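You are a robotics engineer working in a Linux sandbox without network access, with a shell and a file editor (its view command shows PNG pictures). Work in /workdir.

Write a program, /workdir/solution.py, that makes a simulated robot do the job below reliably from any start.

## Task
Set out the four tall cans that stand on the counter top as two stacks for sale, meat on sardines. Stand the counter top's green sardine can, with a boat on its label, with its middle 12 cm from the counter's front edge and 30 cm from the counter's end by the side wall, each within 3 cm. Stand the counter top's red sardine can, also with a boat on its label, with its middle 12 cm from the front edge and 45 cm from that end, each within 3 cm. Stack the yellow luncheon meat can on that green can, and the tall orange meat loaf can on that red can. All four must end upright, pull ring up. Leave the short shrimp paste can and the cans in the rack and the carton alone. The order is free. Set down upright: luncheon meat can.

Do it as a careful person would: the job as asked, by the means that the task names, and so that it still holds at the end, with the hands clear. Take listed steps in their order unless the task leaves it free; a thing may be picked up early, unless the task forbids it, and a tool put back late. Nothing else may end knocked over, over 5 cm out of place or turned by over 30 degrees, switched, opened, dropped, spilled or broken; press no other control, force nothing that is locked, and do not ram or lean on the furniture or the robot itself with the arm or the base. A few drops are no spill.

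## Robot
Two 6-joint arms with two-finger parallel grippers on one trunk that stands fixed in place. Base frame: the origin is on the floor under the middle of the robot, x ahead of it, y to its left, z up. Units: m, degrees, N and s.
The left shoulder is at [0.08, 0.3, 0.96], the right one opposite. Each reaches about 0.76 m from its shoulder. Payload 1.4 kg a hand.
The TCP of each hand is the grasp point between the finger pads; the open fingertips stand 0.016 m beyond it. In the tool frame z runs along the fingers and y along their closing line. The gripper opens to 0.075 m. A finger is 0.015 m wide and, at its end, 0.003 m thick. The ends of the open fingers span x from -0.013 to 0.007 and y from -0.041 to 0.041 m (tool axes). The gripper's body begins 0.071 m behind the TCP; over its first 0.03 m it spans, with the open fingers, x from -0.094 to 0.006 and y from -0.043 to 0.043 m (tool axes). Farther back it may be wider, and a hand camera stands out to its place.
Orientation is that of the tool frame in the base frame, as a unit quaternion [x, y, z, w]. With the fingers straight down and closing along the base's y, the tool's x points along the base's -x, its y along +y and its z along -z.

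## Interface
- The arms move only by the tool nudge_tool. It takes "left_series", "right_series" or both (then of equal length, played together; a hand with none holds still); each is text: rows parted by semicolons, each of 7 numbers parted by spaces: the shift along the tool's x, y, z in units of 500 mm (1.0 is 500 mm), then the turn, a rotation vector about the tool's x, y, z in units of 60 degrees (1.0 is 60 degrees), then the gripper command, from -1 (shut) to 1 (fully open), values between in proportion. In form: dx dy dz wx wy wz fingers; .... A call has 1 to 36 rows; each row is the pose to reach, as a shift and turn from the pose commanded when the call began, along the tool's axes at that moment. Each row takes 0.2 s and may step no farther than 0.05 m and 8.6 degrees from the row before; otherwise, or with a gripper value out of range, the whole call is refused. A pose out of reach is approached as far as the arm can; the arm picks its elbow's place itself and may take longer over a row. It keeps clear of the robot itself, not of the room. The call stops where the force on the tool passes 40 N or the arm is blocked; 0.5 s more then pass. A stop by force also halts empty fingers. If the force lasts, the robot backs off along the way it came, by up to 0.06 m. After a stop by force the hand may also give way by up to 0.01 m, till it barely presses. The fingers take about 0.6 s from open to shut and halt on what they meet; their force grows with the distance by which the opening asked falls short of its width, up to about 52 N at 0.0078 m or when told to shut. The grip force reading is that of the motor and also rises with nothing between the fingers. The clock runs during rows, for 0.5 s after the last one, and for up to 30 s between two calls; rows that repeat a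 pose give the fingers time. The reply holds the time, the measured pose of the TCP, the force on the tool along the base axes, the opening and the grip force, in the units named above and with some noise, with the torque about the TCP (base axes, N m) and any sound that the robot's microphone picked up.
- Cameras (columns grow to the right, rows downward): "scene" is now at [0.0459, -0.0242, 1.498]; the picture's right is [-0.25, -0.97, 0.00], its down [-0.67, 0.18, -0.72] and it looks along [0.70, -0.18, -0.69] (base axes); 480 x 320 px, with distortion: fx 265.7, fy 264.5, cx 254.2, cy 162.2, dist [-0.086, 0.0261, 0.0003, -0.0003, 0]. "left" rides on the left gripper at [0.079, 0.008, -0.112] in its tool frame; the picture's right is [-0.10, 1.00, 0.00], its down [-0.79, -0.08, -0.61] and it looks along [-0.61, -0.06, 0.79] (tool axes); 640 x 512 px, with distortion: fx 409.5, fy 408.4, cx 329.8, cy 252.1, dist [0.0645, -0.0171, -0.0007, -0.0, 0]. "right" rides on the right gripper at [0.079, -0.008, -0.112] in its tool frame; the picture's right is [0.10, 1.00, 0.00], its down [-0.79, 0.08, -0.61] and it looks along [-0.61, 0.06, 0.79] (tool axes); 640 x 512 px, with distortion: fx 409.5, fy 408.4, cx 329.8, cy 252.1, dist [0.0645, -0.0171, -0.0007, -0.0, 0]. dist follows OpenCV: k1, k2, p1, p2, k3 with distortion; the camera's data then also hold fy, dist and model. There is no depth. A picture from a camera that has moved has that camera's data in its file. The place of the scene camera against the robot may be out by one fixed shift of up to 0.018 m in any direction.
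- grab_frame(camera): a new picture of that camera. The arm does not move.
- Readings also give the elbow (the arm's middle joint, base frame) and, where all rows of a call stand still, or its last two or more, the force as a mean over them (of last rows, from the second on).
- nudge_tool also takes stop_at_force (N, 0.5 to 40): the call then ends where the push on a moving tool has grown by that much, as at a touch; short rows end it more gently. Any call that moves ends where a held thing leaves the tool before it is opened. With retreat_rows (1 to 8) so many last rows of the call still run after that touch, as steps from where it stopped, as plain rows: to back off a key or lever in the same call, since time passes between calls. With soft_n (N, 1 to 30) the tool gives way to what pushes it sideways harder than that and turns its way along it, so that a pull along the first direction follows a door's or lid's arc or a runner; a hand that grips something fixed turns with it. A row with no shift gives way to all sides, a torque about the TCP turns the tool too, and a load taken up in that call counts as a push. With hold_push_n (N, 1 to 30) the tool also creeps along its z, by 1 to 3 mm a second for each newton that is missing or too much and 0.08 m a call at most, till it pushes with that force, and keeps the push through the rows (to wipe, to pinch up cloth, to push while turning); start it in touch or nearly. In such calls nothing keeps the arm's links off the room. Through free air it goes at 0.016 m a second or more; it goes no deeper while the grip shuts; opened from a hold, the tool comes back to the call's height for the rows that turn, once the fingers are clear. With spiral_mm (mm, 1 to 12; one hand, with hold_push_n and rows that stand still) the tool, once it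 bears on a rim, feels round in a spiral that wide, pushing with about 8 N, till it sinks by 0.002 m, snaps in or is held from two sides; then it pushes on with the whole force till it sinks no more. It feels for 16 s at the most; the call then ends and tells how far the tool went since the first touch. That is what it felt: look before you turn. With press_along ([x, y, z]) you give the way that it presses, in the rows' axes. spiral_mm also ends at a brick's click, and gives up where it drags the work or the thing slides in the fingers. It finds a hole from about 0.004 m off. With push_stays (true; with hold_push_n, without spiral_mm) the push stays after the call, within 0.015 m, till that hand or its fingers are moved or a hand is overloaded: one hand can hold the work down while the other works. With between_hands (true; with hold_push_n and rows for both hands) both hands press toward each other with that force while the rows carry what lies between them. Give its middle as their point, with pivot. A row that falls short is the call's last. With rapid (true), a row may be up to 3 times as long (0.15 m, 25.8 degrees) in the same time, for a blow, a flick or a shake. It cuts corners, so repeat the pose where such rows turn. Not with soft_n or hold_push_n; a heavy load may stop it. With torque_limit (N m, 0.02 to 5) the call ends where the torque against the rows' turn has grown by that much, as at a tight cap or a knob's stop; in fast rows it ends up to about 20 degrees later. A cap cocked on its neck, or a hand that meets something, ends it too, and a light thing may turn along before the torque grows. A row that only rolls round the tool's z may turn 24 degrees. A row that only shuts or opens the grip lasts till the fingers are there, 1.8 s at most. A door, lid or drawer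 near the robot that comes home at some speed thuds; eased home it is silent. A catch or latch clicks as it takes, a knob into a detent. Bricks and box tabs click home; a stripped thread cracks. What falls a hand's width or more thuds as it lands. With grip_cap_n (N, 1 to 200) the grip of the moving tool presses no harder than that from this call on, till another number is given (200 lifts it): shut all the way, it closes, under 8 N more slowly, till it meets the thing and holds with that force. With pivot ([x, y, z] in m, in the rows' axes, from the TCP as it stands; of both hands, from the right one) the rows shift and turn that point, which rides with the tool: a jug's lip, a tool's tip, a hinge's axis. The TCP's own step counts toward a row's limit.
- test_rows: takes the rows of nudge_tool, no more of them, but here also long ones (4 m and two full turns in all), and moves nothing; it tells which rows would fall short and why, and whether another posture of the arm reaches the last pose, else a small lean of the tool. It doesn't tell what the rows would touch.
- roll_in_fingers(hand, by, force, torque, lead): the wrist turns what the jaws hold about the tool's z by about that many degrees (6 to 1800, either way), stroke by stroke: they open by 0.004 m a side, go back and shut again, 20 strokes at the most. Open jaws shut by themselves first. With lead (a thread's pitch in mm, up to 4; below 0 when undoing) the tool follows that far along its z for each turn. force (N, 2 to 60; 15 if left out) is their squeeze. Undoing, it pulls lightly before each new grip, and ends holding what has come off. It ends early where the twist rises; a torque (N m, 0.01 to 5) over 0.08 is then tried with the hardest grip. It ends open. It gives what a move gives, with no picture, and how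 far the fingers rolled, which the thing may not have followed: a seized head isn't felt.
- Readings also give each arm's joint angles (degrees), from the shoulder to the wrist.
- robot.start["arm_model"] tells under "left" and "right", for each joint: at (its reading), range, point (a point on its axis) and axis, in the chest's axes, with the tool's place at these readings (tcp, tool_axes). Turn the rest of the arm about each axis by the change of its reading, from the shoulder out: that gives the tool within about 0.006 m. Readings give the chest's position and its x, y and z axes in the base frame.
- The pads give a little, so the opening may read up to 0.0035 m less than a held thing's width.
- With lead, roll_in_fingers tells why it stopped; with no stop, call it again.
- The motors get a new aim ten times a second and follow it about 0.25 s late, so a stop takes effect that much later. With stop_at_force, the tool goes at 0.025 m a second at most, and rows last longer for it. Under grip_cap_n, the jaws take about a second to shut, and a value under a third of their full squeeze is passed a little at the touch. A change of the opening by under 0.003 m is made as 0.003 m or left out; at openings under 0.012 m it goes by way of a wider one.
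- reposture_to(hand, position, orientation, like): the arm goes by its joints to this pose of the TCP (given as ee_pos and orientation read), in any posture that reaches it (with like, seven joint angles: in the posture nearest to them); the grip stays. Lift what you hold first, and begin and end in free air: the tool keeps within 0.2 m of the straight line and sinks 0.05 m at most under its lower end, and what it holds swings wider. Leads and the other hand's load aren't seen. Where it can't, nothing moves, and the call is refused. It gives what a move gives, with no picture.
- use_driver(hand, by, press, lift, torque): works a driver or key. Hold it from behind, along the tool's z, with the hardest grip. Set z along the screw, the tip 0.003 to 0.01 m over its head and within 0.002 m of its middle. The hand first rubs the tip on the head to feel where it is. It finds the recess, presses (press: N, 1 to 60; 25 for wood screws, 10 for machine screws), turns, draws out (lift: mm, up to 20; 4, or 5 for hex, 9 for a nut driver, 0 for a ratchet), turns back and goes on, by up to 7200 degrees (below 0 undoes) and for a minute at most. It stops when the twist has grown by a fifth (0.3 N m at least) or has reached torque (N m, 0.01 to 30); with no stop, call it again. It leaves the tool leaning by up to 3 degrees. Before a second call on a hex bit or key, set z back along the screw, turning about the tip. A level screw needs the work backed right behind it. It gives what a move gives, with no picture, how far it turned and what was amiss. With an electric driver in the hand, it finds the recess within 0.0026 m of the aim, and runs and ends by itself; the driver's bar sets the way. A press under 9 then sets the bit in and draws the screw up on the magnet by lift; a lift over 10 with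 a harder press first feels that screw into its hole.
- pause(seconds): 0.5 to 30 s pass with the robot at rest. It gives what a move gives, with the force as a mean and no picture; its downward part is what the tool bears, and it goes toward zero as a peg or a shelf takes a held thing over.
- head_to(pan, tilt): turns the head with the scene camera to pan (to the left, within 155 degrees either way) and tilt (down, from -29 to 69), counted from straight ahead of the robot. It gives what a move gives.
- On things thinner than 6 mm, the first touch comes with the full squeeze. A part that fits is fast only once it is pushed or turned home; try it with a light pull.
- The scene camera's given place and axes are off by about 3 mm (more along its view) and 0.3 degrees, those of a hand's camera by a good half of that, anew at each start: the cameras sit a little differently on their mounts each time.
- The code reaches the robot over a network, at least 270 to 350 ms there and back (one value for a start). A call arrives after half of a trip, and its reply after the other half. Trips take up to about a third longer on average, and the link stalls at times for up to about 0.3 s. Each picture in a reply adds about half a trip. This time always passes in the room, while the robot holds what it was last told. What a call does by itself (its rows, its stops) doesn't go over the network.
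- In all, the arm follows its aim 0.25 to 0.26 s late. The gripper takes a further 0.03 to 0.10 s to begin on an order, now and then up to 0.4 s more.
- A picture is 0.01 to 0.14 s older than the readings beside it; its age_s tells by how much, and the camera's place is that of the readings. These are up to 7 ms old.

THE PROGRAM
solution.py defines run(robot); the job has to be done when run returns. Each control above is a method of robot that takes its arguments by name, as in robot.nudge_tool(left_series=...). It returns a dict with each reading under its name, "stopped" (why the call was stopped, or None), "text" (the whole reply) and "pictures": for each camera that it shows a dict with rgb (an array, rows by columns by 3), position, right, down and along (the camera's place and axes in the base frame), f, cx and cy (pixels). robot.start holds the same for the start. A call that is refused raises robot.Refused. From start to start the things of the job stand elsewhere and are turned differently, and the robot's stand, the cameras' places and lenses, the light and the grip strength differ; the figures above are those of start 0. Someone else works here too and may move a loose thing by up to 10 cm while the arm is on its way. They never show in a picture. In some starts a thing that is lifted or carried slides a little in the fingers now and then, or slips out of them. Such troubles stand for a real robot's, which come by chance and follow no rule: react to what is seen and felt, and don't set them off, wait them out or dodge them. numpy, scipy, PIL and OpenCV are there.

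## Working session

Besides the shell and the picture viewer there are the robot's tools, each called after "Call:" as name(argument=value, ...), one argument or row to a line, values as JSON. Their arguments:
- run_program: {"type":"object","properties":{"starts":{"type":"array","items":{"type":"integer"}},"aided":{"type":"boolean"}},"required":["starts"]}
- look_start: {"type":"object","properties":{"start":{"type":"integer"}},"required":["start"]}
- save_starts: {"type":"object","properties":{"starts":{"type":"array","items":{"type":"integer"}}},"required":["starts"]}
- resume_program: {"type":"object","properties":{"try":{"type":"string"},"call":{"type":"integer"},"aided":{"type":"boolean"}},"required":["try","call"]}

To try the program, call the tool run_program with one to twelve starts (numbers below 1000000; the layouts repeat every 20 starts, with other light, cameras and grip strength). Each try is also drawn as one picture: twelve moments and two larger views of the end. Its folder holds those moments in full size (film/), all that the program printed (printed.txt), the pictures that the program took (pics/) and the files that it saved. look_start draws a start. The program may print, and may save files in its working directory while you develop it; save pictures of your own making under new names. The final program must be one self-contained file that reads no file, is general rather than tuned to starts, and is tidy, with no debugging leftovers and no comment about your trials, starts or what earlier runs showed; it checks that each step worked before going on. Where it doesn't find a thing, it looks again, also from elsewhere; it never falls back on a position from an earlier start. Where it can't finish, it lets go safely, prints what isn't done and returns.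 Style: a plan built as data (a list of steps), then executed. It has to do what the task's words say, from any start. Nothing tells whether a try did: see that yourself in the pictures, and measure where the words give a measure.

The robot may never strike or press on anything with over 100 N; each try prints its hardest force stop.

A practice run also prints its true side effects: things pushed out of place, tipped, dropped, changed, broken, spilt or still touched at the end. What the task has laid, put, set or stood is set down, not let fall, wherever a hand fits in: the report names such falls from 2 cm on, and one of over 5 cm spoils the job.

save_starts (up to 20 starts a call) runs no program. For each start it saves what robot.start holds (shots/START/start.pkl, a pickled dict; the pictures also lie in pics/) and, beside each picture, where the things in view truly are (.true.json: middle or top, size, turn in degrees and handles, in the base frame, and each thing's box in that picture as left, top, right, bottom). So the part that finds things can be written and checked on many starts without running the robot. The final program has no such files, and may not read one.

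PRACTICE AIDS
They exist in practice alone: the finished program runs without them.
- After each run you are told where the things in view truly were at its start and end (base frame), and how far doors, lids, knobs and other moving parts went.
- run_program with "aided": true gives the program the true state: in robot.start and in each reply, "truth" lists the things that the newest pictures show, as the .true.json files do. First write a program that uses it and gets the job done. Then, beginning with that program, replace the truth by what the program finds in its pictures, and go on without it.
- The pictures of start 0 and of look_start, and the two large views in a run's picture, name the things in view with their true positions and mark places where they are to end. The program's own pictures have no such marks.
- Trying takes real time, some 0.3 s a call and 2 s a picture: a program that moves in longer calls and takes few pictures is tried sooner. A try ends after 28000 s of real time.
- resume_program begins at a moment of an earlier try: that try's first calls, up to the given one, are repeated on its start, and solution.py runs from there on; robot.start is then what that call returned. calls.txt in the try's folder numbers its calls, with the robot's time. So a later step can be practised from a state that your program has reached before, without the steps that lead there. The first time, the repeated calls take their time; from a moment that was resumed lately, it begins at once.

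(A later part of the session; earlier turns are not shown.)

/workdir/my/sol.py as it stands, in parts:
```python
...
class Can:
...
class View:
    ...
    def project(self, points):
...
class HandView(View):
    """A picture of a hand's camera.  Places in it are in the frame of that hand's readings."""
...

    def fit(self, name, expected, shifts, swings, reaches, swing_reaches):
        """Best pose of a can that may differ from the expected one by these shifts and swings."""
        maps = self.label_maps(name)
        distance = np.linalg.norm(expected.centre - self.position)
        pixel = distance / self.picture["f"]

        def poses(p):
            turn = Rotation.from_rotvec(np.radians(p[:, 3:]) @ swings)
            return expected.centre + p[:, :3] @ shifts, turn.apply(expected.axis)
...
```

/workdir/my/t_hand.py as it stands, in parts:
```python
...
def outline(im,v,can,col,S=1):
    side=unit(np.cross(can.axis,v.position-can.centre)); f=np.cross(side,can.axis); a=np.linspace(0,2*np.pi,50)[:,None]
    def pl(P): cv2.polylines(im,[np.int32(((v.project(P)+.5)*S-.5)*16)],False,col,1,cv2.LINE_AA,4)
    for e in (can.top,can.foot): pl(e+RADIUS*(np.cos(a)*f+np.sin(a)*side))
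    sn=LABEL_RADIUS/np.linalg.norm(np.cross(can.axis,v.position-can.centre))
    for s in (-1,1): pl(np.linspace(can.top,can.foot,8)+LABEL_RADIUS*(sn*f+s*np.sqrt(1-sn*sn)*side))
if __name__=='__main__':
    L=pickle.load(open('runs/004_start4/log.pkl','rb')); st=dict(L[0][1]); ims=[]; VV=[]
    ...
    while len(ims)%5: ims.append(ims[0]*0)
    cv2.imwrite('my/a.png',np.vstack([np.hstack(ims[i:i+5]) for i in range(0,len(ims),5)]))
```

Call:
run_program(
  starts=[0,1,4,6],
  aided=true,
)

```text
start 0: the program ran to its end; ended at 3 s after 1 calls; force stops 0; side effects: none; picture: runs/006_start0/film.png
truly, at the start (base frame, m): boat-label sardine can middle [0.601, -0.169, 0.964], turned 29.0 degrees; counter top top [0.67, 0.25, 0.92], turned -90.0 degrees; boat-label sardine can middle [0.623, 0.152, 0.964], turned -160.0 degrees; luncheon meat can middle [0.64, -0.057, 0.964], turned 127.0 degrees; meat loaf can middle [0.614, 0.074, 0.964], turned -172.0 degrees; card drawer middle [0.548, 0.532, 0.848], slid to 0.0 (shut 0.0, open 0.28); cloth drawer middle [0.548, -0.041, 0.848], slid to 0.0 (shut 0.0, open 0.28); price card middle [0.73, -0.25, 0.92], turned -82.0 degrees; sardine carton front flap middle [0.693, 0.5, 0.983], turned to 248.0 degrees (shut 0.0, open 252.0); inner cupboard right door middle [0.388, 0.393, 0.455], turned to 0.0 degrees (shut 0.0, open 100.0)
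truly, at the end (base frame, m): boat-label sardine can middle [0.601, -0.169, 0.964], turned 29.0 degrees; counter top top [0.67, 0.25, 0.92], turned -90.0 degrees; boat-label sardine can middle [0.623, 0.152, 0.964], turned -160.0 degrees; luncheon meat can middle [0.64, -0.057, 0.964], turned 127.0 degrees; meat loaf can middle [0.614, 0.074, 0.964], turned -172.0 degrees; cloth drawer middle [0.548, -0.041, 0.848], slid to 0.0 (shut 0.0, open 0.28); card drawer middle [0.548, 0.532, 0.848], slid to 0.0 (shut 0.0, open 0.28); sardine carton front flap middle [0.693, 0.5, 0.983], turned to 248.0 degrees (shut 0.0, open 252.0); price card middle [0.73, -0.25, 0.92], turned -82.0 degrees
truly, parts that move: card drawer slides from 0 (shut) to 280 (open) mm: 0 at the start, 0 to 0 on the way, 0 at the end; cloth drawer slides from 0 (shut) to 280 (open) mm: 0 at the start, 0 to 0 on the way, 0 at the end; sardine carton front flap turns from 0 (shut) to 252 (open) degrees: 248 at the start, 248 to 248 on the way, 248 at the end; inner cupboard right door turns from 0 (shut) to 100 (open) degrees: 0 at the start, 0 to 0 on the way, 0 at the end
Giving up: the left hand fell short of its aim
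Not done: stand the green sardine can 12 cm from the front edge and 30 cm from the end
Not done: stand the red sardine can 12 cm from the front edge and 45 cm from the end
Not done: stack the luncheon meat can on the green sardine can
Not done: stack the meat loaf can on the red sardine can
END t 2 green [93.0, -101.0] red [115.0, 70.0] y-g [39.0, 112.0, 0.0] o-r [-9.0, -78.0, 0.0] [0, 0, 0, 0]

start 1: the program ran to its end; ended at 5 s after 3 calls; force stops 0; side effects: none; picture: runs/006_start1/film.png
truly, at the start (base frame, m): boat-label sardine can middle [0.52, -0.086, 0.964], turned -17.0 degrees; counter top top [0.62, 0.3, 0.92], turned -90.0 degrees; boat-label sardine can middle [0.528, 0.203, 0.964], turned 141.0 degrees; luncheon meat can middle [0.58, 0.0, 0.964], turned -90.0 degrees; meat loaf can middle [0.56, 0.111, 0.964], turned -92.0 degrees; card drawer middle [0.498, 0.582, 0.848], slid to 0.0 (shut 0.0, open 0.28); price card middle [0.68, -0.2, 0.92], turned -82.0 degrees; sardine carton front flap middle [0.643, 0.55, 0.983], turned to 248.0 degrees (shut 0.0, open 252.0); cloth drawer middle [0.498, 0.009, 0.848], slid to 0.0 (shut 0.0, open 0.28)
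truly, at the end (base frame, m): boat-label sardine can middle [0.52, -0.086, 0.964], turned -17.0 degrees; counter top top [0.62, 0.3, 0.92], turned -90.0 degrees; boat-label sardine can middle [0.528, 0.203, 0.964], turned 141.0 degrees; luncheon meat can middle [0.58, 0.0, 0.964], turned -90.0 degrees; meat loaf can middle [0.56, 0.111, 0.964], turned -92.0 degrees; price card middle [0.68, -0.2, 0.92], turned -82.0 degrees; card drawer middle [0.498, 0.582, 0.848], slid to 0.0 (shut 0.0, open 0.28); sardine carton front flap middle [0.643, 0.55, 0.983], turned to 248.0 degrees (shut 0.0, open 252.0); cloth drawer middle [0.498, 0.009, 0.848], slid to 0.0 (shut 0.0, open 0.28)
truly, parts that move: card drawer slides from 0 (shut) to 280 (open) mm: 0 at the start, 0 to 0 on the way, 0 at the end; sardine carton front flap turns from 0 (shut) to 252 (open) degrees: 248 at the start, 248 to 248 on the way, 248 at the end; cloth drawer slides from 0 (shut) to 280 (open) mm: 0 at the start, 0 to 0 on the way, 0 at the end
Giving up: row 8 steps farther than a row can; nothing moved
Not done: stand the green sardine can 12 cm from the front edge and 30 cm from the end
Not done: stand the red sardine can 12 cm from the front edge and 45 cm from the end
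Not done: stack the luncheon meat can on the green sardine can
Not done: stack the meat loaf can on the red sardine can
END t 4 green [62.0, -68.0] red [70.0, 71.0] y-g [60.0, 86.0, 0.0] o-r [32.0, -92.0, 0.0] [0, 0, 0, 0]

start 4: the program ran to its end; ended at 357 s after 180 calls; force stops 0; side effects: luncheon top b4 tipped; picture: runs/006_start4/film.png
truly, at the start (base frame, m): boat-label sardine can middle [0.563, -0.162, 0.964], turned -148.0 degrees; counter top top [0.62, 0.25, 0.92], turned -90.0 degrees; boat-label sardine can middle [0.557, 0.152, 0.964], turned 77.0 degrees; luncheon meat can middle [0.58, -0.035, 0.964], turned 31.0 degrees; meat loaf can middle [0.592, 0.073, 0.964], turned 167.0 degrees; card drawer middle [0.498, 0.532, 0.848], slid to 0.0 (shut 0.0, open 0.28); sardine carton front flap middle [0.643, 0.5, 0.983], turned to 248.0 degrees (shut 0.0, open 252.0); cloth drawer middle [0.498, -0.041, 0.848], slid to 0.0 (shut 0.0, open 0.28)
truly, at the end (base frame, m): boat-label sardine can middle [0.464, -0.067, 0.964], turned -147.0 degrees; counter top top [0.62, 0.25, 0.92], turned -90.0 degrees; boat-label sardine can middle [0.464, 0.075, 0.964], turned 76.0 degrees; luncheon meat can middle [0.399, -0.028, 0.947], turned 57.0 degrees; meat loaf can middle [0.592, 0.073, 0.964], turned 167.0 degrees; card drawer middle [0.498, 0.532, 0.848], slid to 0.0 (shut 0.0, open 0.28); sardine carton front flap middle [0.643, 0.5, 0.983], turned to 248.0 degrees (shut 0.0, open 252.0); cloth drawer middle [0.498, -0.041, 0.848], slid to 0.0 (shut 0.0, open 0.28); sardine carton right flap middle [0.755, 0.329, 1.017], turned to 186.0 degrees (shut 0.0, open 194.0)
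truly, parts that move: card drawer slides from 0 (shut) to 280 (open) mm: 0 at the start, 0 to 0 on the way, 0 at the end; sardine carton front flap turns from 0 (shut) to 252 (open) degrees: 248 at the start, 248 to 248 on the way, 248 at the end; cloth drawer slides from 0 (shut) to 280 (open) mm: 0 at the start, 0 to 0 on the way, 0 at the end; sardine carton right flap turns from 0 (shut) to 194 (open) degrees: 186 at the start, 186 to 186 on the way, 186 at the end
Could not stack the luncheon meat can on the green sardine can this time: the luncheon meat can has moved
Could not stack the luncheon meat can on the green sardine can this time: the right hand's camera does not see the luncheon meat can
Could not stack the luncheon meat can on the green sardine can this time: the right hand's camera does not see the luncheon meat can
Could not stack the luncheon meat can on the green sardine can this time: the right hand's camera does not see the luncheon meat can
Could not stack the luncheon meat can on the green sardine can this time: the right hand's camera does not see the luncheon meat can
Could not stack the luncheon meat can on the green sardine can this time: the right hand's camera does not see the luncheon meat can
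Could not stack the luncheon meat can on the green sardine can this time: the right hand's camera does not see the luncheon meat can
Could not stack the luncheon meat can on the green sardine can this time: the right hand's camera does not see the luncheon meat can
Could not stack the luncheon meat can on the green sardine can this time: the right hand's camera does not see the luncheon meat can
295s    TRUE moved green [460.0, -64.0, 964.0] -> [464.0, -67.0, 964.0] 0
295s    TRUE moved yellow [439.0, -24.0, 1047.0] -> [399.0, -28.0, 947.0] 90
Could not stack the luncheon meat can on the green sardine can this time: the left hand's camera does not see the luncheon meat can
Could not stack the luncheon meat can on the green sardine can this time: the left hand's camera does not see the luncheon meat can
Could not stand the green sardine can 12 cm from the front edge and 30 cm from the end this time: the left hand's camera does not see the green sardine can
Could not stand the green sardine can 12 cm from the front edge and 30 cm from the end this time: the left hand's camera does not see the green sardine can
Not done: stand the green sardine can 12 cm from the front edge and 30 cm from the end
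Not done: stack the luncheon meat can on the green sardine can
Not done: stack the meat loaf can on the red sardine can
END t 356 green [6.0, 1.0] red [6.0, -7.0] y-g [-65.0, 39.0, -17.0] o-r [128.0, -2.0, 0.0] [0, 0, 90, 0]

start 6: the program ran to its end; ended at 3 s after 1 calls; force stops 0; side effects: none; picture: runs/006_start6/film.png
truly, at the start (base frame, m): boat-label sardine can middle [0.603, -0.104, 0.964], turned -149.0 degrees; counter top top [0.67, 0.3, 0.92], turned -90.0 degrees; boat-label sardine can middle [0.59, 0.22, 0.964], turned -90.0 degrees; luncheon meat can middle [0.645, -0.008, 0.964], turned -82.0 degrees; meat loaf can middle [0.644, 0.132, 0.964], turned 118.0 degrees; card drawer middle [0.548, 0.582, 0.848], slid to 0.0 (shut 0.0, open 0.28); cloth drawer middle [0.548, 0.009, 0.848], slid to 0.0 (shut 0.0, open 0.28); price card middle [0.73, -0.2, 0.92], turned -82.0 degrees; spray bottle middle [0.57, 0.14, 0.61], turned -90.0 degrees
truly, at the end (base frame, m): boat-label sardine can middle [0.603, -0.104, 0.964], turned -149.0 degrees; counter top top [0.67, 0.3, 0.92], turned -90.0 degrees; boat-label sardine can middle [0.59, 0.22, 0.964], turned -90.0 degrees; luncheon meat can middle [0.645, -0.008, 0.964], turned -82.0 degrees; meat loaf can middle [0.644, 0.132, 0.964], turned 118.0 degrees; cloth drawer middle [0.548, 0.009, 0.848], slid to 0.0 (shut 0.0, open 0.28); card drawer middle [0.548, 0.582, 0.848], slid to 0.0 (shut 0.0, open 0.28); sardine carton front flap middle [0.693, 0.55, 0.983], turned to 248.0 degrees (shut 0.0, open 252.0); price card middle [0.73, -0.2, 0.92], turned -82.0 degrees
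truly, parts that move: card drawer slides from 0 (shut) to 280 (open) mm: 0 at the start, 0 to 0 on the way, 0 at the end; cloth drawer slides from 0 (shut) to 280 (open) mm: 0 at the start, 0 to 0 on the way, 0 at the end; sardine carton front flap turns from 0 (shut) to 252 (open) degrees: 248 at the start, 248 to 248 on the way, 248 at the end
Giving up: the left hand fell short of its aim
Not done: stand the green sardine can 12 cm from the front edge and 30 cm from the end
Not done: stand the red sardine can 12 cm from the front edge and 45 cm from the end
Not done: stack the luncheon meat can on the green sardine can
Not done: stack the meat loaf can on the red sardine can
END t 2 green [95.0, -86.0] red [82.0, 88.0] y-g [42.0, 96.0, 0.0] o-r [54.0, -88.0, 0.0] [0, 0, 0, 0]
```

```bash
cd /workdir; ls src runs; cat runs/006_start0/trace.txt runs/006_start1/trace.txt; cut -c1-210 runs/006_start4/trace.txt | head -120
```

```text
runs:
002_start1
003_start1
004_start4
005_start0
005_start10
005_start2
005_start3
005_start5
005_start7
005_start8
005_start9
006_start0
006_start1
006_start4
006_start6

src:
a_head.py
b_vision.py
c_arm.py
d_job.py
2s left move [0.0, 0.0, 174.9] err [47.0, -0.6, 0.6] [0.1, -10.6, -0.2] shift [0.0, 0.0, 0.0] op 0.075
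1s left move [0.0, 0.0, 25.4] err [24.8, 17.8, 0.1] [3.9, -5.5, -0.1] shift [0.0, 0.0, 0.0] op 0.0751
4s left move [34.5, -141.1, 59.9] err [-8.6, -5.4, 3.9] [-1.4, 2.0, 0.2] shift [0.0, 0.0, 0.0] op 0.0751
4s right move [0.0, 0.0, 175.5] err [0.0, 0.0, -175.5] [0.0, 0.0, 0.0] shift [0.0, 0.0, 0.0] op 0.0751
1s left move [0.0, 0.0, 26.3] err [33.0, -0.1, 0.6] [-0.0, -7.2, 0.1] shift [0.0, 0.0, 0.0] op 0.0749
5s left move [-39.3, 39.9, 59.4] err [-13.0, -0.1, 3.3] [0.3, 3.9, -0.2] shift [0.0, 0.0, 0.0] op 0.0749
6s right move [0.0, 0.0, 25.5] err [25.0, -18.4, 1.0] [-4.1, -5.5, 0.1] shift [0.0, 0.0, 0.0] op 0.0749
10s right move [38.0, 140.9, 59.0] err [-9.5, 7.4, 4.9] [2.1, 2.8, -0.5] shift [0.0, 0.0, 0.0] op 0.0749
GLANCE {'green': ([225.5, 206.5], np.float64(0.964), True), 'red': ([217.5, 522.6], np.float64(0.964), True), 'yellow': ([241.1, 334.5], np.float64(0.964), True), 'orange': ([254.5, 443.0], np.float64(0.964), T
TAKE green right az 30.0 pitch 55
19s right move [159.8, 104.9, -55.4] err [-0.6, 0.2, -1.1] [0.3, 0.1, 0.3] shift [0.0, 0.0, 0.0] op 0.0749
  fit green OK d [31.0, 13.5, -15.2] tilt [-1.4, 0.9] q 0.86 0.36 vs true [28.4, 11.3, -15.4] 0
GLANCE {'green': ([224.7, 206.5], np.float64(0.964), True), 'red': ([217.5, 522.6], np.float64(0.964), True), 'yellow': ([241.1, 334.5], np.float64(0.964), True), 'orange': ([254.5, 443.0], np.float64(0.964), T
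24s right move [66.0, 35.6, -42.8] err [-0.7, 0.6, 0.6] [0.3, -0.2, 0.3] shift [-29.9, -15.3, 15.2] op 0.0749
  fit green OK d [-8.5, -5.6, 6.7] tilt [1.0, 1.2] q 0.90 0.34 vs true [-11.9, -7.8, 6.4] 0
27s right move [20.4, 10.6, -16.9] err [0.8, 0.4, 0.5] [-0.2, -0.0, -0.2] shift [-21.2, -10.2, 8.6] op 0.0749
  fit green OK d [-9.1, -3.9, 2.9] tilt [1.3, 1.2] q 0.87 0.39 vs true [-12.5, -6.2, 2.7] 0
30s right move [11.2, 8.1, -14.8] err [-0.1, -0.5, -0.9] [-0.1, -0.0, -0.1] shift [-11.9, -6.4, 5.7] op 0.0749
  fit green OK d [-3.4, -1.5, -0.2] tilt [1.6, 1.2] q 0.85 0.39 vs true [-6.8, -3.8, -0.5] 0
33s right move [25.1, 15.5, -22.2] err [-0.9, 0.0, 0.4] [-0.1, 0.2, -0.1] shift [-8.5, -5.0, 5.9] op 0.0749
FINGERS -1 green [563.0, -162.0, 964.0] 0 -> [563.0, -161.0, 964.0] 0 op 0.0523
  fit green OK d [0.0, -0.3, 1.4] tilt [1.3, 0.2] q 0.84 0.40 vs true [-3.5, -3.2, 1.1] 0
39s right move [0.0, 0.0, 24.0] err [1.3, 0.3, -4.0] [-0.0, 0.8, -0.1] shift [-8.3, -5.0, 4.5] op 0.0523
  fit green OK d [0.2, -0.2, 0.5] tilt [1.7, 0.1] q 0.86 0.43 vs true [-3.2, -2.9, 1.3] 1
44s right move [-107.2, 92.0, 3.6] err [-0.6, -2.7, 2.3] [0.0, -0.4, 0.3] shift [-8.3, -5.0, 4.5] op 0.0523
  fit green OK d [0.1, 0.1, -0.2] tilt [0.1, 0.0] q 0.86 0.40 vs true [-2.6, -4.1, 0.8] 1
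47s right move [0.6, 2.3, -17.1] err [-0.1, 0.8, 2.5] [0.3, -0.6, 0.1] shift [-8.3, -5.0, 4.5] op 0.0523
48s right move [0.1, -0.8, -2.5] err [-0.2, -0.6, -2.1] [-0.2, 0.6, -0.3] shift [-8.3, -5.0, 4.5] op 0.0523
50s right move [0.2, 0.6, 2.1] err [1.6, 0.7, 0.5] [-0.1, -0.2, 0.1] shift [-8.3, -5.0, 4.5] op 0.0523
51s right move [-1.6, -0.7, -4.5] err [-1.0, -0.1, -1.4] [0.1, 0.1, -0.1] shift [-8.3, -5.0, 4.5] op 0.0523
52s right move [1.0, 0.1, -2.6] err [0.3, -0.2, 2.2] [0.2, -0.4, 0.0] shift [-8.3, -5.0, 4.5] op 0.0523
53s right move [-0.3, 0.2, -6.2] err [0.5, 1.5, 4.6] [0.5, -0.7, 0.0] shift [-8.3, -5.0, 4.5] op 0.0523
55s right move [-0.5, -1.5, -8.6] err [3.4, 1.4, 8.7] [0.7, -1.5, 0.1] shift [-8.3, -5.0, 4.5] op 0.0523
FINGERS 1 green [460.0, -65.0, 965.0] 2 -> [460.0, -64.0, 964.0] 0 op 0.0749
60s right move [-80.6, -46.7, 58.5] err [2.6, 1.6, 0.2] [0.2, -0.4, -0.1] shift [-8.3, -5.0, 4.5] op 0.0749
63s right move [-82.4, -226.9, 82.6] err [-0.6, 0.4, -0.7] [0.1, 0.5, -0.2] shift [-8.3, -5.0, 4.5] op 0.0749
GLANCE {'green': ([122.6, 306.2], np.float64(0.964), True), 'red': ([217.5, 522.6], np.float64(0.964), True), 'yellow': ([241.1, 334.9], np.float64(0.964), True), 'orange': ([254.2, 443.4], np.float64(0.964), T
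TAKE red left az -30.0 pitch 55
68s left move [152.4, -125.2, -52.8] err [0.1, 0.9, 0.1] [-0.4, 0.0, 0.4] shift [0.0, 0.0, 0.0] op 0.0749
  fit red OK d [8.0, -11.7, 10.9] tilt [-1.3, 0.8] q 0.92 0.37 vs true [0.3, -11.9, 10.6] 0
71s left move [43.4, -33.0, -17.9] err [-0.0, -1.0, -0.2] [0.3, 0.3, -0.3] shift [-8.0, 11.7, -10.9] op 0.0749
  fit red OK d [0.8, 2.4, -1.7] tilt [-1.2, 0.9] q 0.89 0.36 vs true [-7.0, 2.2, -2.0] 0
74s left move [29.3, -12.8, -24.4] err [-0.1, 0.4, 1.5] [-0.1, -0.3, -0.0] shift [-8.9, 9.1, -9.2] op 0.0749
  fit red OK d [-2.1, 2.6, -0.2] tilt [-0.9, 0.4] q 0.90 0.35 vs true [-9.8, 2.4, -0.4] 0
77s left move [19.2, -10.2, -18.9] err [-0.1, -0.3, -0.8] [-0.2, -0.2, -0.0] shift [-6.8, 6.6, -9.0] op 0.0749
  fit red OK d [0.2, 1.1, -1.3] tilt [-0.6, 0.5] q 0.90 0.37 vs true [-7.6, 0.9, -1.6] 0
80s left move [28.7, -14.9, -23.4] err [0.2, 1.9, 1.5] [0.0, 0.1, 0.2] shift [-7.0, 5.4, -7.7] op 0.0749
FINGERS -1 red [557.0, 152.0, 964.0] 0 -> [556.0, 149.0, 964.0] 0 op 0.0523
  fit red OK d [-1.9, -2.1, -0.2] tilt [-1.9, 0.9] q 0.89 0.38 vs true [-7.8, 2.2, -0.5] 0
86s left move [0.0, 0.0, 24.0] err [0.0, -1.1, -5.6] [-0.0, 0.5, 0.0] shift [-5.9, 6.0, -7.5] op 0.0523
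  fit red OK d [-1.0, -2.6, -0.2] tilt [-1.2, 0.8] q 0.89 0.40 vs true [-6.6, 2.5, 1.0] 1
91s left move [-96.6, -72.6, 5.7] err [0.4, -0.3, 1.9] [-0.2, -0.2, -0.4] shift [-5.9, 6.0, -7.5] op 0.0523
  fit red OK d [-1.6, -2.3, 0.1] tilt [0.1, -0.0] q 0.88 0.39 vs true [-7.3, 1.0, -0.3] 2
94s left move [-0.3, 0.3, -17.0] err [-0.3, -0.1, 2.4] [0.0, -0.3, -0.1] shift [-5.9, 6.0, -7.5] op 0.0523
95s left move [0.3, 0.1, -2.4] err [-0.8, 0.9, 0.2] [-0.2, 0.0, 0.3] shift [-5.9, 6.0, -7.5] op 0.0523
96s left move [0.8, -0.9, -4.2] err [-0.3, -0.5, -0.5] [0.2, 0.2, -0.1] shift [-5.9, 6.0, -7.5] op 0.0523
97s left move [0.3, 0.5, -3.5] err [0.6, -0.2, 0.7] [-0.1, -0.1, -0.1] shift [-5.9, 6.0, -7.5] op 0.0523
99s left move [-0.6, 0.2, -4.7] err [0.4, -0.7, 2.8] [-0.2, -0.1, 0.2] shift [-5.9, 6.0, -7.5] op 0.0523
100s left move [-0.4, 0.7, -6.8] err [3.6, -1.3, 6.4] [-0.7, -1.4, -0.1] shift [-5.9, 6.0, -7.5] op 0.0523
FINGERS 1 red [464.0, 75.0, 964.0] 1 -> [464.0, 75.0, 964.0] 0 op 0.0749
105s left move [-77.9, 45.0, 63.3] err [1.1, -1.4, 3.2] [-0.5, -0.9, 0.0] shift [-5.9, 6.0, -7.5] op 0.0749
108s left move [-85.2, 219.9, 74.2] err [-0.0, 0.8, -2.0] [0.0, 0.4, -0.1] shift [-5.9, 6.0, -7.5] op 0.0749
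GLANCE {'green': ([122.3, 306.2], np.float64(0.964), True), 'red': ([124.2, 445.8], np.float64(0.964), True), 'yellow': ([241.1, 334.9], np.float64(0.964), True), 'orange': ([254.5, 443.0], np.float64(0.964), T
TAKE yellow right az 75.0 pitch 55
114s right move [242.3, 181.5, -51.2] err [-2.1, 0.5, 3.9] [-0.4, -0.2, -0.0] shift [-8.3, -5.0, 4.5] op 0.0749
  fit yellow OK d [11.4, 43.0, -13.8] tilt [0.4, -1.1] q 0.85 0.32 vs true [6.1, 42.3, -14.0] 0
GLANCE {'green': ([122.6, 306.2], np.float64(0.964), True), 'red': ([124.2, 445.8], np.float64(0.964), True), 'yellow': ([241.1, 334.9], np.float64(0.964), True), 'orange': ([254.5, 443.0], np.float64(0.964), T
119s right move [25.0, 81.8, -46.3] err [3.3, 0.2, 1.0] [0.6, -0.9, 0.2] shift [-20.7, -47.8, 18.3] op 0.0749
  fit yellow OK d [-4.6, -21.0, 11.6] tilt [0.6, -0.1] q 0.77 0.36 vs true [-9.9, -21.7, 11.4] 0
GLANCE {'green': ([122.3, 307.7], np.float64(0.964), True), 'red': ([124.2, 445.8], np.float64(0.964), True), 'yellow': ([241.1, 334.9], np.float64(0.964), True), 'orange': ([254.5, 443.0], np.float64(0.964), T
124s right move [-24.0, -87.8, 61.8] err [5.2, 0.4, -0.4] [-0.2, -1.6, -0.5] shift [-20.7, -47.8, 18.3] op 0.0749
129s right move [-236.9, -133.9, 16.7] err [1.9, -0.6, -0.9] [0.2, -0.6, 0.2] shift [-20.7, -47.8, 18.3] op 0.0749
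GLANCE {'green': ([121.9, 308.1], np.float64(0.964), True), 'red': ([124.2, 445.4], np.float64(0.964), True), 'yellow': ([241.1, 334.9], np.float64(0.964), True), 'orange': ([254.9, 443.0], np.float64(0.964), T
TAKE yellow right az 45.0 pitch 55
134s right move [183.0, 215.0, -49.5] err [-1.7, 0.5, -4.9] [-0.1, 0.5, -0.1] shift [-20.7, -47.8, 18.3] op 0.0749
  fit yellow NONE d [42.5, -8.4, -1.5] tilt [-2.9, -0.0] q 0.76 0.24 vs true [37.2, -9.0, -1.8] 0
138s right move [-63.3, -63.5, 63.7] err [1.9, 0.4, 2.0] [-0.0, 0.3, 0.0] shift [-20.7, -47.8, 18.3] op 0.0749
141s right move [-121.8, -151.8, -10.4] err [-2.7, -1.7, 0.3] [0.1, -0.3, 0.2] shift [-20.7, -47.8, 18.3] op 0.0749
GLANCE {'green': ([122.6, 306.2], np.float64(0.964), True), 'red': ([124.2, 445.8], np.float64(0.964), True), 'yellow': ([241.1, 334.9], np.float64(0.964), True), 'orange': ([254.9, 443.0], np.float64(0.964), T
TAKE yellow right az 45.0 pitch 55
147s right move [187.6, 216.1, -50.7] err [1.6, 0.3, 0.5] [0.1, 0.2, 0.2] shift [-20.7, -47.8, 18.3] op 0.0749
  fit yellow NONE d [79.1, 16.7, -16.0] tilt [0.9, 0.2] q 0.81 0.19 vs true [73.8, 16.0, -16.2] 0
151s right move [-63.3, -64.0, 63.2] err [0.1, 0.7, -1.5] [-0.5, 0.1, -0.1] shift [-20.7, -47.8, 18.3] op 0.0749
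154s right move [-123.3, -151.4, -11.8] err [-1.0, -0.9, -0.1] [0.4, -0.7, 0.1] shift [-20.7, -47.8, 18.3] op 0.0749
GLANCE {'green': ([122.6, 306.2], np.float64(0.964), True), 'red': ([124.2, 445.4], np.float64(0.964), True), 'yellow': ([241.1, 334.9], np.float64(0.964), True), 'orange': ([254.5, 443.0], np.float64(0.964), T
TAKE yellow right az 45.0 pitch 55
159s right move [185.9, 215.3, -50.3] err [-0.1, -0.9, -3.4] [-0.0, 0.4, -0.4] shift [-20.7, -47.8, 18.3] op 0.0749
  fit yellow NONE d [41.9, -8.6, -2.4] tilt [-3.0, 0.4] q 0.67 0.24 vs true [36.6, -9.3, -2.6] 0
163s right move [-63.7, -63.3, 63.6] err [2.7, 1.0, 0.7] [0.1, 0.0, 0.0] shift [-20.7, -47.8, 18.3] op 0.0749
166s right move [-123.8, -151.2, -10.5] err [-2.7, 0.0, 1.2] [-0.1, -0.3, 0.2] shift [-20.7, -47.8, 18.3] op 0.0749
GLANCE {'green': ([123.0, 305.5], np.float64(0.964), True), 'red': ([124.2, 445.8], np.float64(0.964), True), 'yellow': ([241.1, 334.9], np.float64(0.964), True), 'orange': ([254.9, 443.0], np.float64(0.964), T
TAKE yellow right az 45.0 pitch 55
171s right move [187.6, 214.4, -51.6] err [1.3, 1.7, -0.8] [0.0, 0.3, -0.1] shift [-20.7, -47.8, 18.3] op 0.0749
  fit yellow NONE d [61.2, 4.0, -11.9] tilt [0.4, 1.7] q 0.69 0.20 vs true [56.0, 3.3, -12.2] 0
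175s right move [-63.6, -63.6, 63.3] err [0.5, -1.4, -1.7] [-0.2, 0.1, 0.2] shift [-20.7, -47.8, 18.3] op 0.0749
178s right move [-123.1, -151.1, -10.4] err [-1.0, -0.9, 2.1] [0.3, -0.5, -0.1] shift [-20.7, -47.8, 18.3] op 0.0749
GLANCE {'green': ([123.0, 305.1], np.float64(0.964), True), 'red': ([124.2, 445.8], np.float64(0.964), True), 'yellow': ([241.1, 334.9], np.float64(0.964), True), 'orange': ([254.9, 443.0], np.float64(0.964), T
TAKE yellow right az 45.0 pitch 55
183s right move [185.9, 215.3, -52.5] err [0.1, -0.3, -3.1] [-0.2, 0.3, -0.1] shift [-20.7, -47.8, 18.3] op 0.0749
  fit yellow NONE d [48.3, -5.1, -2.4] tilt [0.8, -1.1] q 0.68 0.19 vs true [43.0, -5.8, -2.7] 0
187s right move [-63.6, -63.3, 63.6] err [1.2, 0.7, -0.5] [0.2, 0.2, 0.2] shift [-20.7, -47.8, 18.3] op 0.0749
190s right move [-122.6, -151.5, -9.6] err [-1.7, -0.4, 2.7] [-0.1, -0.7, -0.2] shift [-20.7, -47.8, 18.3] op 0.0749
GLANCE {'green': ([122.3, 306.2], np.float64(0.964), True), 'red': ([124.2, 445.8], np.float64(0.964), True), 'yellow': ([241.1, 334.9], np.float64(0.964), True), 'orange': ([254.9, 443.0], np.float64(0.964), T
TAKE yellow right az 45.0 pitch 55
195s right move [186.6, 214.8, -53.1] err [-0.8, 0.5, -3.5] [0.1, 0.5, -0.0] shift [-20.7, -47.8, 18.3] op 0.0749
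  fit yellow NONE d [76.0, 2.6, -21.5] tilt [-0.8, 0.4] q 0.64 0.23 vs true [70.7, 1.9, -21.8] 0
199s right move [-63.2, -63.7, 63.6] err [0.1, -1.0, -2.7] [-0.2, 0.5, 0.1] shift [-20.7, -47.8, 18.3] op 0.0749
202s right move [-121.0, -150.2, -7.0] err [-0.1, 0.7, 2.1] [0.3, -0.6, 0.2] shift [-20.7, -47.8, 18.3] op 0.0749
GLANCE {'green': ([121.9, 306.2], np.float64(0.964), True), 'red': ([124.2, 445.8], np.float64(0.964), True), 'yellow': ([241.1, 334.9], np.float64(0.964), True), 'orange': ([254.9, 443.0], np.float64(0.964), T
TAKE yellow right az 45.0 pitch 55
207s right move [185.0, 213.7, -52.5] err [1.5, -0.2, -2.0] [-0.2, 0.1, -0.3] shift [-20.7, -47.8, 18.3] op 0.0749
  fit yellow NONE d [95.3, 28.4, -34.4] tilt [-0.4, 1.1] q 0.71 0.18 vs true [90.0, 27.7, -34.6] 0
212s right move [-63.9, -63.1, 63.5] err [1.7, 0.3, -2.0] [-0.1, 0.1, 0.2] shift [-20.7, -47.8, 18.3] op 0.0749
215s right move [-124.2, -151.4, -9.1] err [-1.1, -0.1, 1.1] [0.3, -0.6, 0.2] shift [-20.7, -47.8, 18.3] op 0.0749
GLANCE {'green': ([122.3, 306.2], np.float64(0.964), True), 'red': ([124.2, 445.4], np.float64(0.964), True), 'yellow': ([241.1, 334.9], np.float64(0.964), True), 'orange': ([254.5, 443.0], np.float64(0.964), T
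TAKE yellow right az 45.0 pitch 55
220s right move [186.0, 214.5, -51.5] err [-1.7, -1.5, -2.9] [-0.0, 0.6, -0.5] shift [-20.7, -47.8, 18.3] op 0.0749
  fit yellow NONE d [44.4, -25.4, -4.6] tilt [0.7, 0.4] q 0.59 0.24 vs true [39.1, -26.1, -4.8] 0
224s right move [-63.6, -63.1, 63.8] err [2.3, -0.1, -1.5] [-0.2, -0.0, 0.4] shift [-20.7, -47.8, 18.3] op 0.0749
227s right move [-121.9, -149.7, -9.0] err [-1.6, 2.4, 2.6] [0.5, -0.4, 0.1] shift [-20.7, -47.8, 18.3] op 0.0749
GLANCE {'green': ([122.6, 306.2], np.float64(0.964), True), 'red': ([124.6, 445.8], np.float64(0.964), True), 'yellow': ([241.1, 334.9], np.float64(0.964), True), 'orange': ([254.5, 443.0], np.float64(0.964), T
TAKE yellow right az 45.0 pitch 55
232s right move [186.5, 212.0, -53.0] err [-0.3, -4.8, -2.5] [-0.2, 0.4, -0.2] shift [-20.7, -47.8, 18.3] op 0.0749
  fit yellow OK d [-8.7, -42.6, 10.8] tilt [0.6, 0.4] q 0.75 0.37 vs true [-13.9, -43.3, 10.6] 0
```

View /workdir/runs/006_start4/film.png

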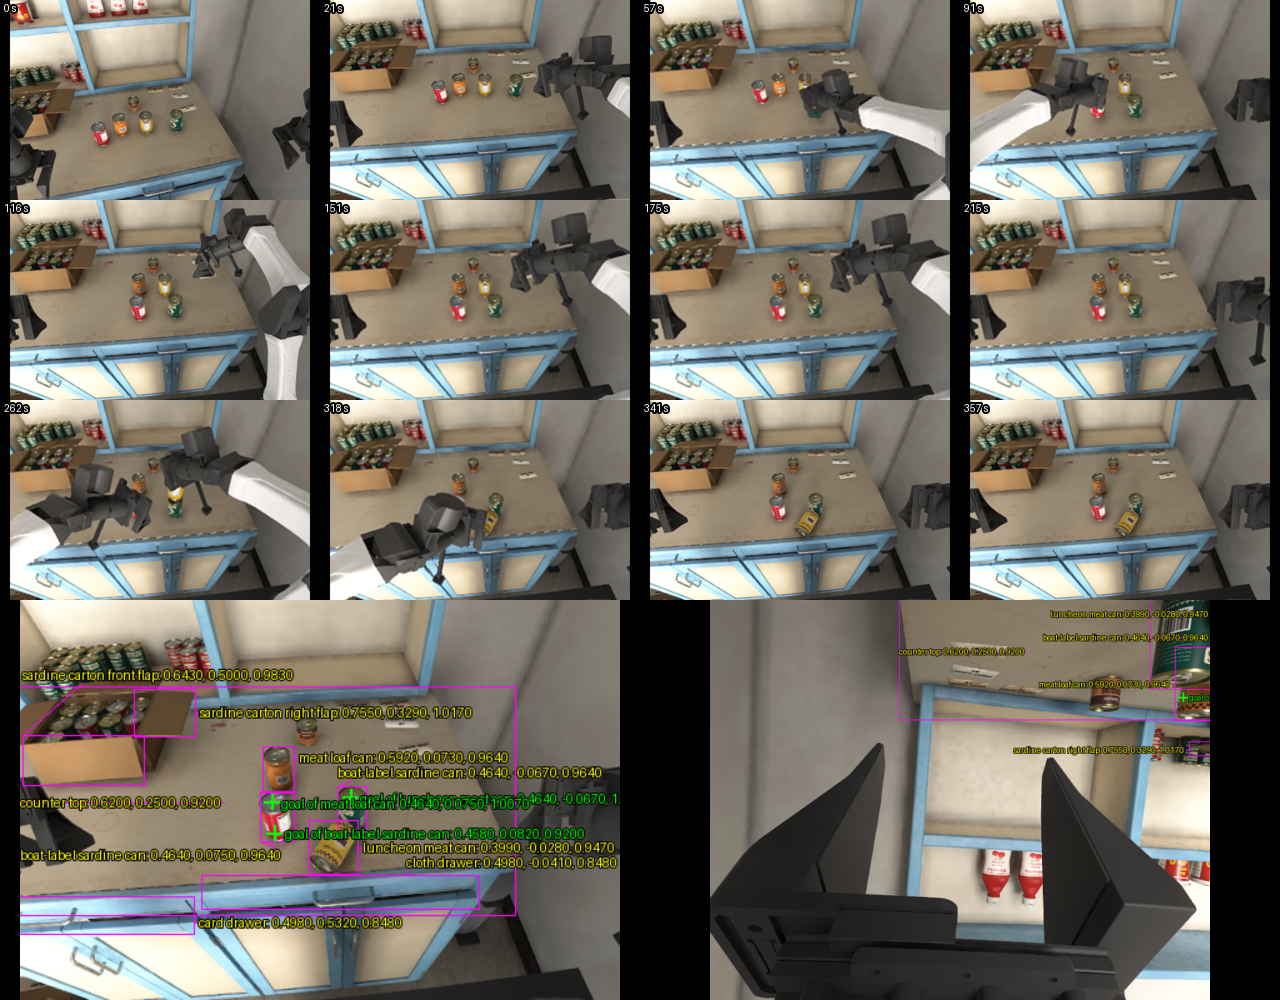

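```bash
cd /workdir && cut -c1-190 runs/006_start4/trace.txt | sed -n '121,175p' | grep -v GLANCE
cat > my/fits.py <<'EOF'
import sys,glob,time; sys.path.insert(0,'my')
from sol import *
from t_hand import outline
import pickle
def load(run):
    return [e[1] for e in pickle.load(open(f'runs/{run}/log.pkl','rb')) if e[0]=='fit']
def view(f):
    v=HandView(f['picture'],f['tcp'],f['tool'],f['opening']); v.body=f['body'].astype(np.float32); return v
def tile(v,cans,text,size=330,half=None):
    c=v.project(cans[0][0].centre); half=half or max(70,0.075*v.picture['f']/np.linalg.norm(cans[0][0].centre-v.position))
    S=3; im=cv2.resize(v.picture['rgb'][:,:,::-1],None,fx=S,fy=S,interpolation=cv2.INTER_CUBIC)
    m=cv2.resize(v.body,None,fx=S,fy=S)>0.5; im[m]=im[m]//2+np.uint8([70,0,0])
    for can,col in cans: outline(im,v,can,col,S)
    k=size/(2*half*S); M=np.array([[-k,0,size/2+k*c[0]*S],[0,-k,size/2+k*c[1]*S]])
    im=cv2.warpAffine(cv2.GaussianBlur(im,(0,0),max(0.3/k,0.1)),M,(size,size)); cv2.putText(im,text,(3,14),0,0.42,(255,255,255),1); return im
def sheet(ims,n=6):
    while len(ims)%n: ims.append(ims[0]*0)
    cv2.imwrite('my/a.png',np.vstack([np.hstack(ims[i:i+n]) for i in range(0,len(ims),n)]))
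if __name__=='__main__':
    F=load(sys.argv[1]); ims=[]
    for i in map(int,sys.argv[2:]):
        f=F[i]; v=view(f); ims.append(tile(v,[(Can(*f['found']),(255,0,255)),(Can(*f['expected']),(0,255,255))],'%d %s %.2f %.2f'%(i,f['name'],*f['q'])))
    sheet(ims)
EOF
grep -c fit runs/006_start4/trace.txt; python my/fits.py 006_start4 0 1 2 3 14 15 16 17 24 30 31 32 33 34 35 36 37 38
```

```text
236s right move [20.7, -9.0, -15.4] err [0.7, 0.2, 0.6] [-0.1, -0.1, -0.2] shift [-12.2, -5.0, 7.4] op 0.0749
  fit yellow OK d [0.4, -1.9, 1.1] tilt [0.7, 0.4] q 0.77 0.38 vs true [-4.8, -3.4, 0.8] 0
239s right move [23.0, 21.0, -22.4] err [-0.0, 1.4, -0.6] [0.2, 0.1, 0.3] shift [-12.7, -3.0, 6.3] op 0.0749
  fit yellow OK d [-1.8, 1.8, 1.7] tilt [1.1, 2.0] q 0.79 0.39 vs true [-7.1, 0.4, 1.4] 0
242s right move [15.2, 18.0, -15.0] err [0.3, 0.3, -0.4] [-0.2, -0.2, 0.0] shift [-10.6, -5.1, 4.6] op 0.0749
  fit yellow OK d [0.3, -0.1, -0.3] tilt [1.8, 1.8] q 0.74 0.39 vs true [-4.9, -1.6, -0.5] 0
245s right move [23.2, 22.8, -22.8] err [-0.5, -0.5, 1.7] [0.1, 0.0, 0.1] shift [-10.9, -4.9, 4.9] op 0.0749
FINGERS -1 yellow [580.0, -35.0, 964.0] 0 -> [581.0, -35.0, 964.0] 0 op 0.0519
  fit yellow OK d [-0.0, -0.4, 1.6] tilt [1.0, 0.7] q 0.78 0.39 vs true [-6.2, -2.0, 1.4] 0
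252s right move [0.0, 0.0, 24.0] err [0.1, 0.7, -0.5] [-0.1, 0.2, -0.2] shift [-10.9, -4.4, 3.3] op 0.0519
  fit yellow OK d [0.2, 0.1, -0.2] tilt [1.1, 0.7] q 0.79 0.40 vs true [-5.2, -1.4, 1.1] 0
257s left move [56.1, -275.2, -65.7] err [1.6, -1.7, -2.6] [0.1, -0.3, 0.5] shift [-5.9, 6.0, -7.5] op 0.0749
  fit green OK d [-4.9, -11.9, 0.7] tilt [1.6, -2.3] q 0.88 0.42 vs true [-8.7, -13.1, 0.4] 0
262s right move [-117.6, -31.5, 87.7] err [1.3, -0.7, -1.5] [0.0, 0.2, 0.3] shift [-10.9, -4.4, 3.3] op 0.0511
  fit yellow OK d [-3.6, -2.5, -1.1] tilt [-2.1, -1.6] q 0.79 0.40 vs true [-4.8, -4.6, -0.3] 4
264s right move [2.6, 3.8, 2.1] err [-1.0, -2.0, 3.3] [0.2, -0.3, -0.1] shift [-10.9, -4.4, 3.3] op 0.0511
266s right move [1.0, 2.0, -3.3] err [-0.8, 0.7, -1.7] [-0.1, 0.3, 0.1] shift [-10.9, -4.4, 3.3] op 0.0511
  fit green OK d [-3.5, 5.3, 3.4] tilt [-0.8, 0.7] q 0.87 0.44 vs true [-7.3, 4.1, 3.1] 0
  fit yellow OK d [17.2, -25.6, -2.2] tilt [-1.1, 0.1] q 0.67 0.31 vs true [8.4, -24.4, 0.8] 1
269s right move [-17.6, 25.1, 3.8] err [-0.1, -0.2, -3.0] [-0.2, 0.2, 0.2] shift [7.5, -30.1, 1.1] op 0.0511
271s right move [0.1, 0.2, 3.0] err [-0.2, 0.7, -0.4] [-0.2, 0.0, 0.0] shift [7.5, -30.1, 1.1] op 0.0511
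  fit green OK d [-3.2, 5.1, 3.4] tilt [-0.8, 0.7] q 0.87 0.44 vs true [-7.0, 3.9, 3.1] 0
  fit yellow OK d [5.2, -8.4, -2.2] tilt [-1.0, 0.1] q 0.69 0.31 vs true [15.3, -33.3, -1.0] 1
274s right move [-4.0, 5.2, 2.0] err [0.4, 0.7, 4.5] [0.4, -0.3, -0.1] shift [11.7, -36.1, -0.4] op 0.0511
275s right move [-0.4, -0.7, -4.5] err [0.8, 0.5, -1.7] [0.1, -0.2, 0.2] shift [11.7, -36.1, -0.4] op 0.0511
  fit green OK d [-3.0, 4.9, 3.3] tilt [-0.7, 1.0] q 0.86 0.44 vs true [-6.8, 3.7, 3.0] 0
  fit yellow OK d [-1.8, 2.7, -1.5] tilt [-1.5, 0.3] q 0.72 0.31 vs true [12.8, -28.4, -0.7] 1
278s right move [-0.0, -2.2, -12.4] err [1.2, -1.0, -2.9] [-0.4, 0.4, -0.3] shift [11.3, -34.7, -1.3] op 0.0511
280s right move [-1.2, 1.0, 2.9] err [-1.0, 0.9, -0.7] [0.0, 0.2, 0.3] shift [11.3, -34.7, -1.3] op 0.0511
281s right move [1.0, -0.9, -3.3] err [0.4, -0.9, 1.5] [0.0, -0.3, -0.2] shift [11.3, -34.7, -1.3] op 0.0511
282s right move [-0.4, 0.9, -5.5] err [0.0, 0.6, 2.0] [0.0, -0.2, -0.0] shift [11.3, -34.7, -1.3] op 0.0511
284s right move [-0.0, -0.6, -6.0] err [-0.2, -1.2, 0.4] [-0.2, 0.3, -0.1] shift [11.3, -34.7, -1.3] op 0.0511
285s right move [0.2, 1.2, -4.4] err [1.0, 2.5, 3.3] [0.4, -0.5, 0.1] shift [11.3, -34.7, -1.3] op 0.0511
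286s right move [-1.0, -2.5, -7.3] err [2.1, 0.7, 7.4] [1.1, -1.2, -0.0] shift [11.3, -34.7, -1.3] op 0.0511
FINGERS 1 yellow [440.0, -28.0, 1052.0] 3 -> [439.0, -24.0, 1047.0] 11 op 0.0749
292s left move [-62.6, 265.2, 67.7] err [-1.2, 2.6, 2.3] [0.5, -0.1, -0.2] shift [-0.9, 18.1, -8.2] op 0.0749
295s    TRUE moved green [460.0, -64.0, 964.0] -> [464.0, -67.0, 964.0] 0
295s    TRUE moved yellow [439.0, -24.0, 1047.0] -> [399.0, -28.0, 947.0] 90
295s right move [-77.9, -45.8, 62.7] err [0.9, -0.1, 3.4] [0.7, -0.8, -0.4] shift [11.3, -34.7, -1.3] op 0.0749
298s right move [-90.2, -235.7, -9.4] err [-0.0, -1.7, 1.5] [-0.2, -0.0, -0.1] shift [11.3, -34.7, -1.3] op 0.0749
TAKE yellow left az -30.0 pitch 55
304s left move [-15.6, -310.2, -69.9] err [-0.6, 1.2, -1.3] [-0.2, 0.4, 0.3] shift [-0.9, 18.1, -8.2] op 0.0749
  fit yellow OK d [4.1, 2.9, -5.0] tilt [-47.9, 31.4] q 0.77 0.32 vs true [-1.6, -0.1, -5.0] 90
307s left move [42.5, -14.6, -32.2] err [0.4, -1.1, 1.0] [0.3, -0.0, -0.3] shift [-7.4, 11.0, -3.4] op 0.0749
  fit yellow OK d [4.1, 1.4, 0.0] tilt [-48.0, 31.3] q 0.62 0.30 vs true [-1.6, -1.6, 0.0] 90
310s left move [33.5, -11.5, -23.7] err [0.4, -0.9, -0.4] [-0.0, -0.2, 0.0] shift [-12.9, 7.2, -3.6] op 0.0749
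  fit yellow OK d [1.0, 2.6, 0.3] tilt [-48.6, 30.3] q 0.46 0.32 vs true [-4.7, -0.4, 0.3] 90
313s left move [22.5, -7.7, -16.4] err [1.5, -0.3, 2.2] [-0.6, -0.1, -0.2] shift [-14.5, 3.5, -4.0] op 0.0749
  fit yellow NONE d [30.2, -37.4, -11.5] tilt [-48.7, 30.1] q -0.01 0.22 vs true [24.5, -40.4, -11.5] 90
318s left move [-77.9, 46.1, 62.5] err [0.5, 0.0, -3.4] [0.5, 0.5, 0.3] shift [-14.5, 3.5, -4.0] op 0.0749
321s left move [7.5, 310.9, 74.7] err [-1.2, -0.4, 0.5] [-0.4, -0.1, 0.0] shift [-14.5, 3.5, -4.0] op 0.0749
TAKE yellow left az -30.0 pitch 55
47
```

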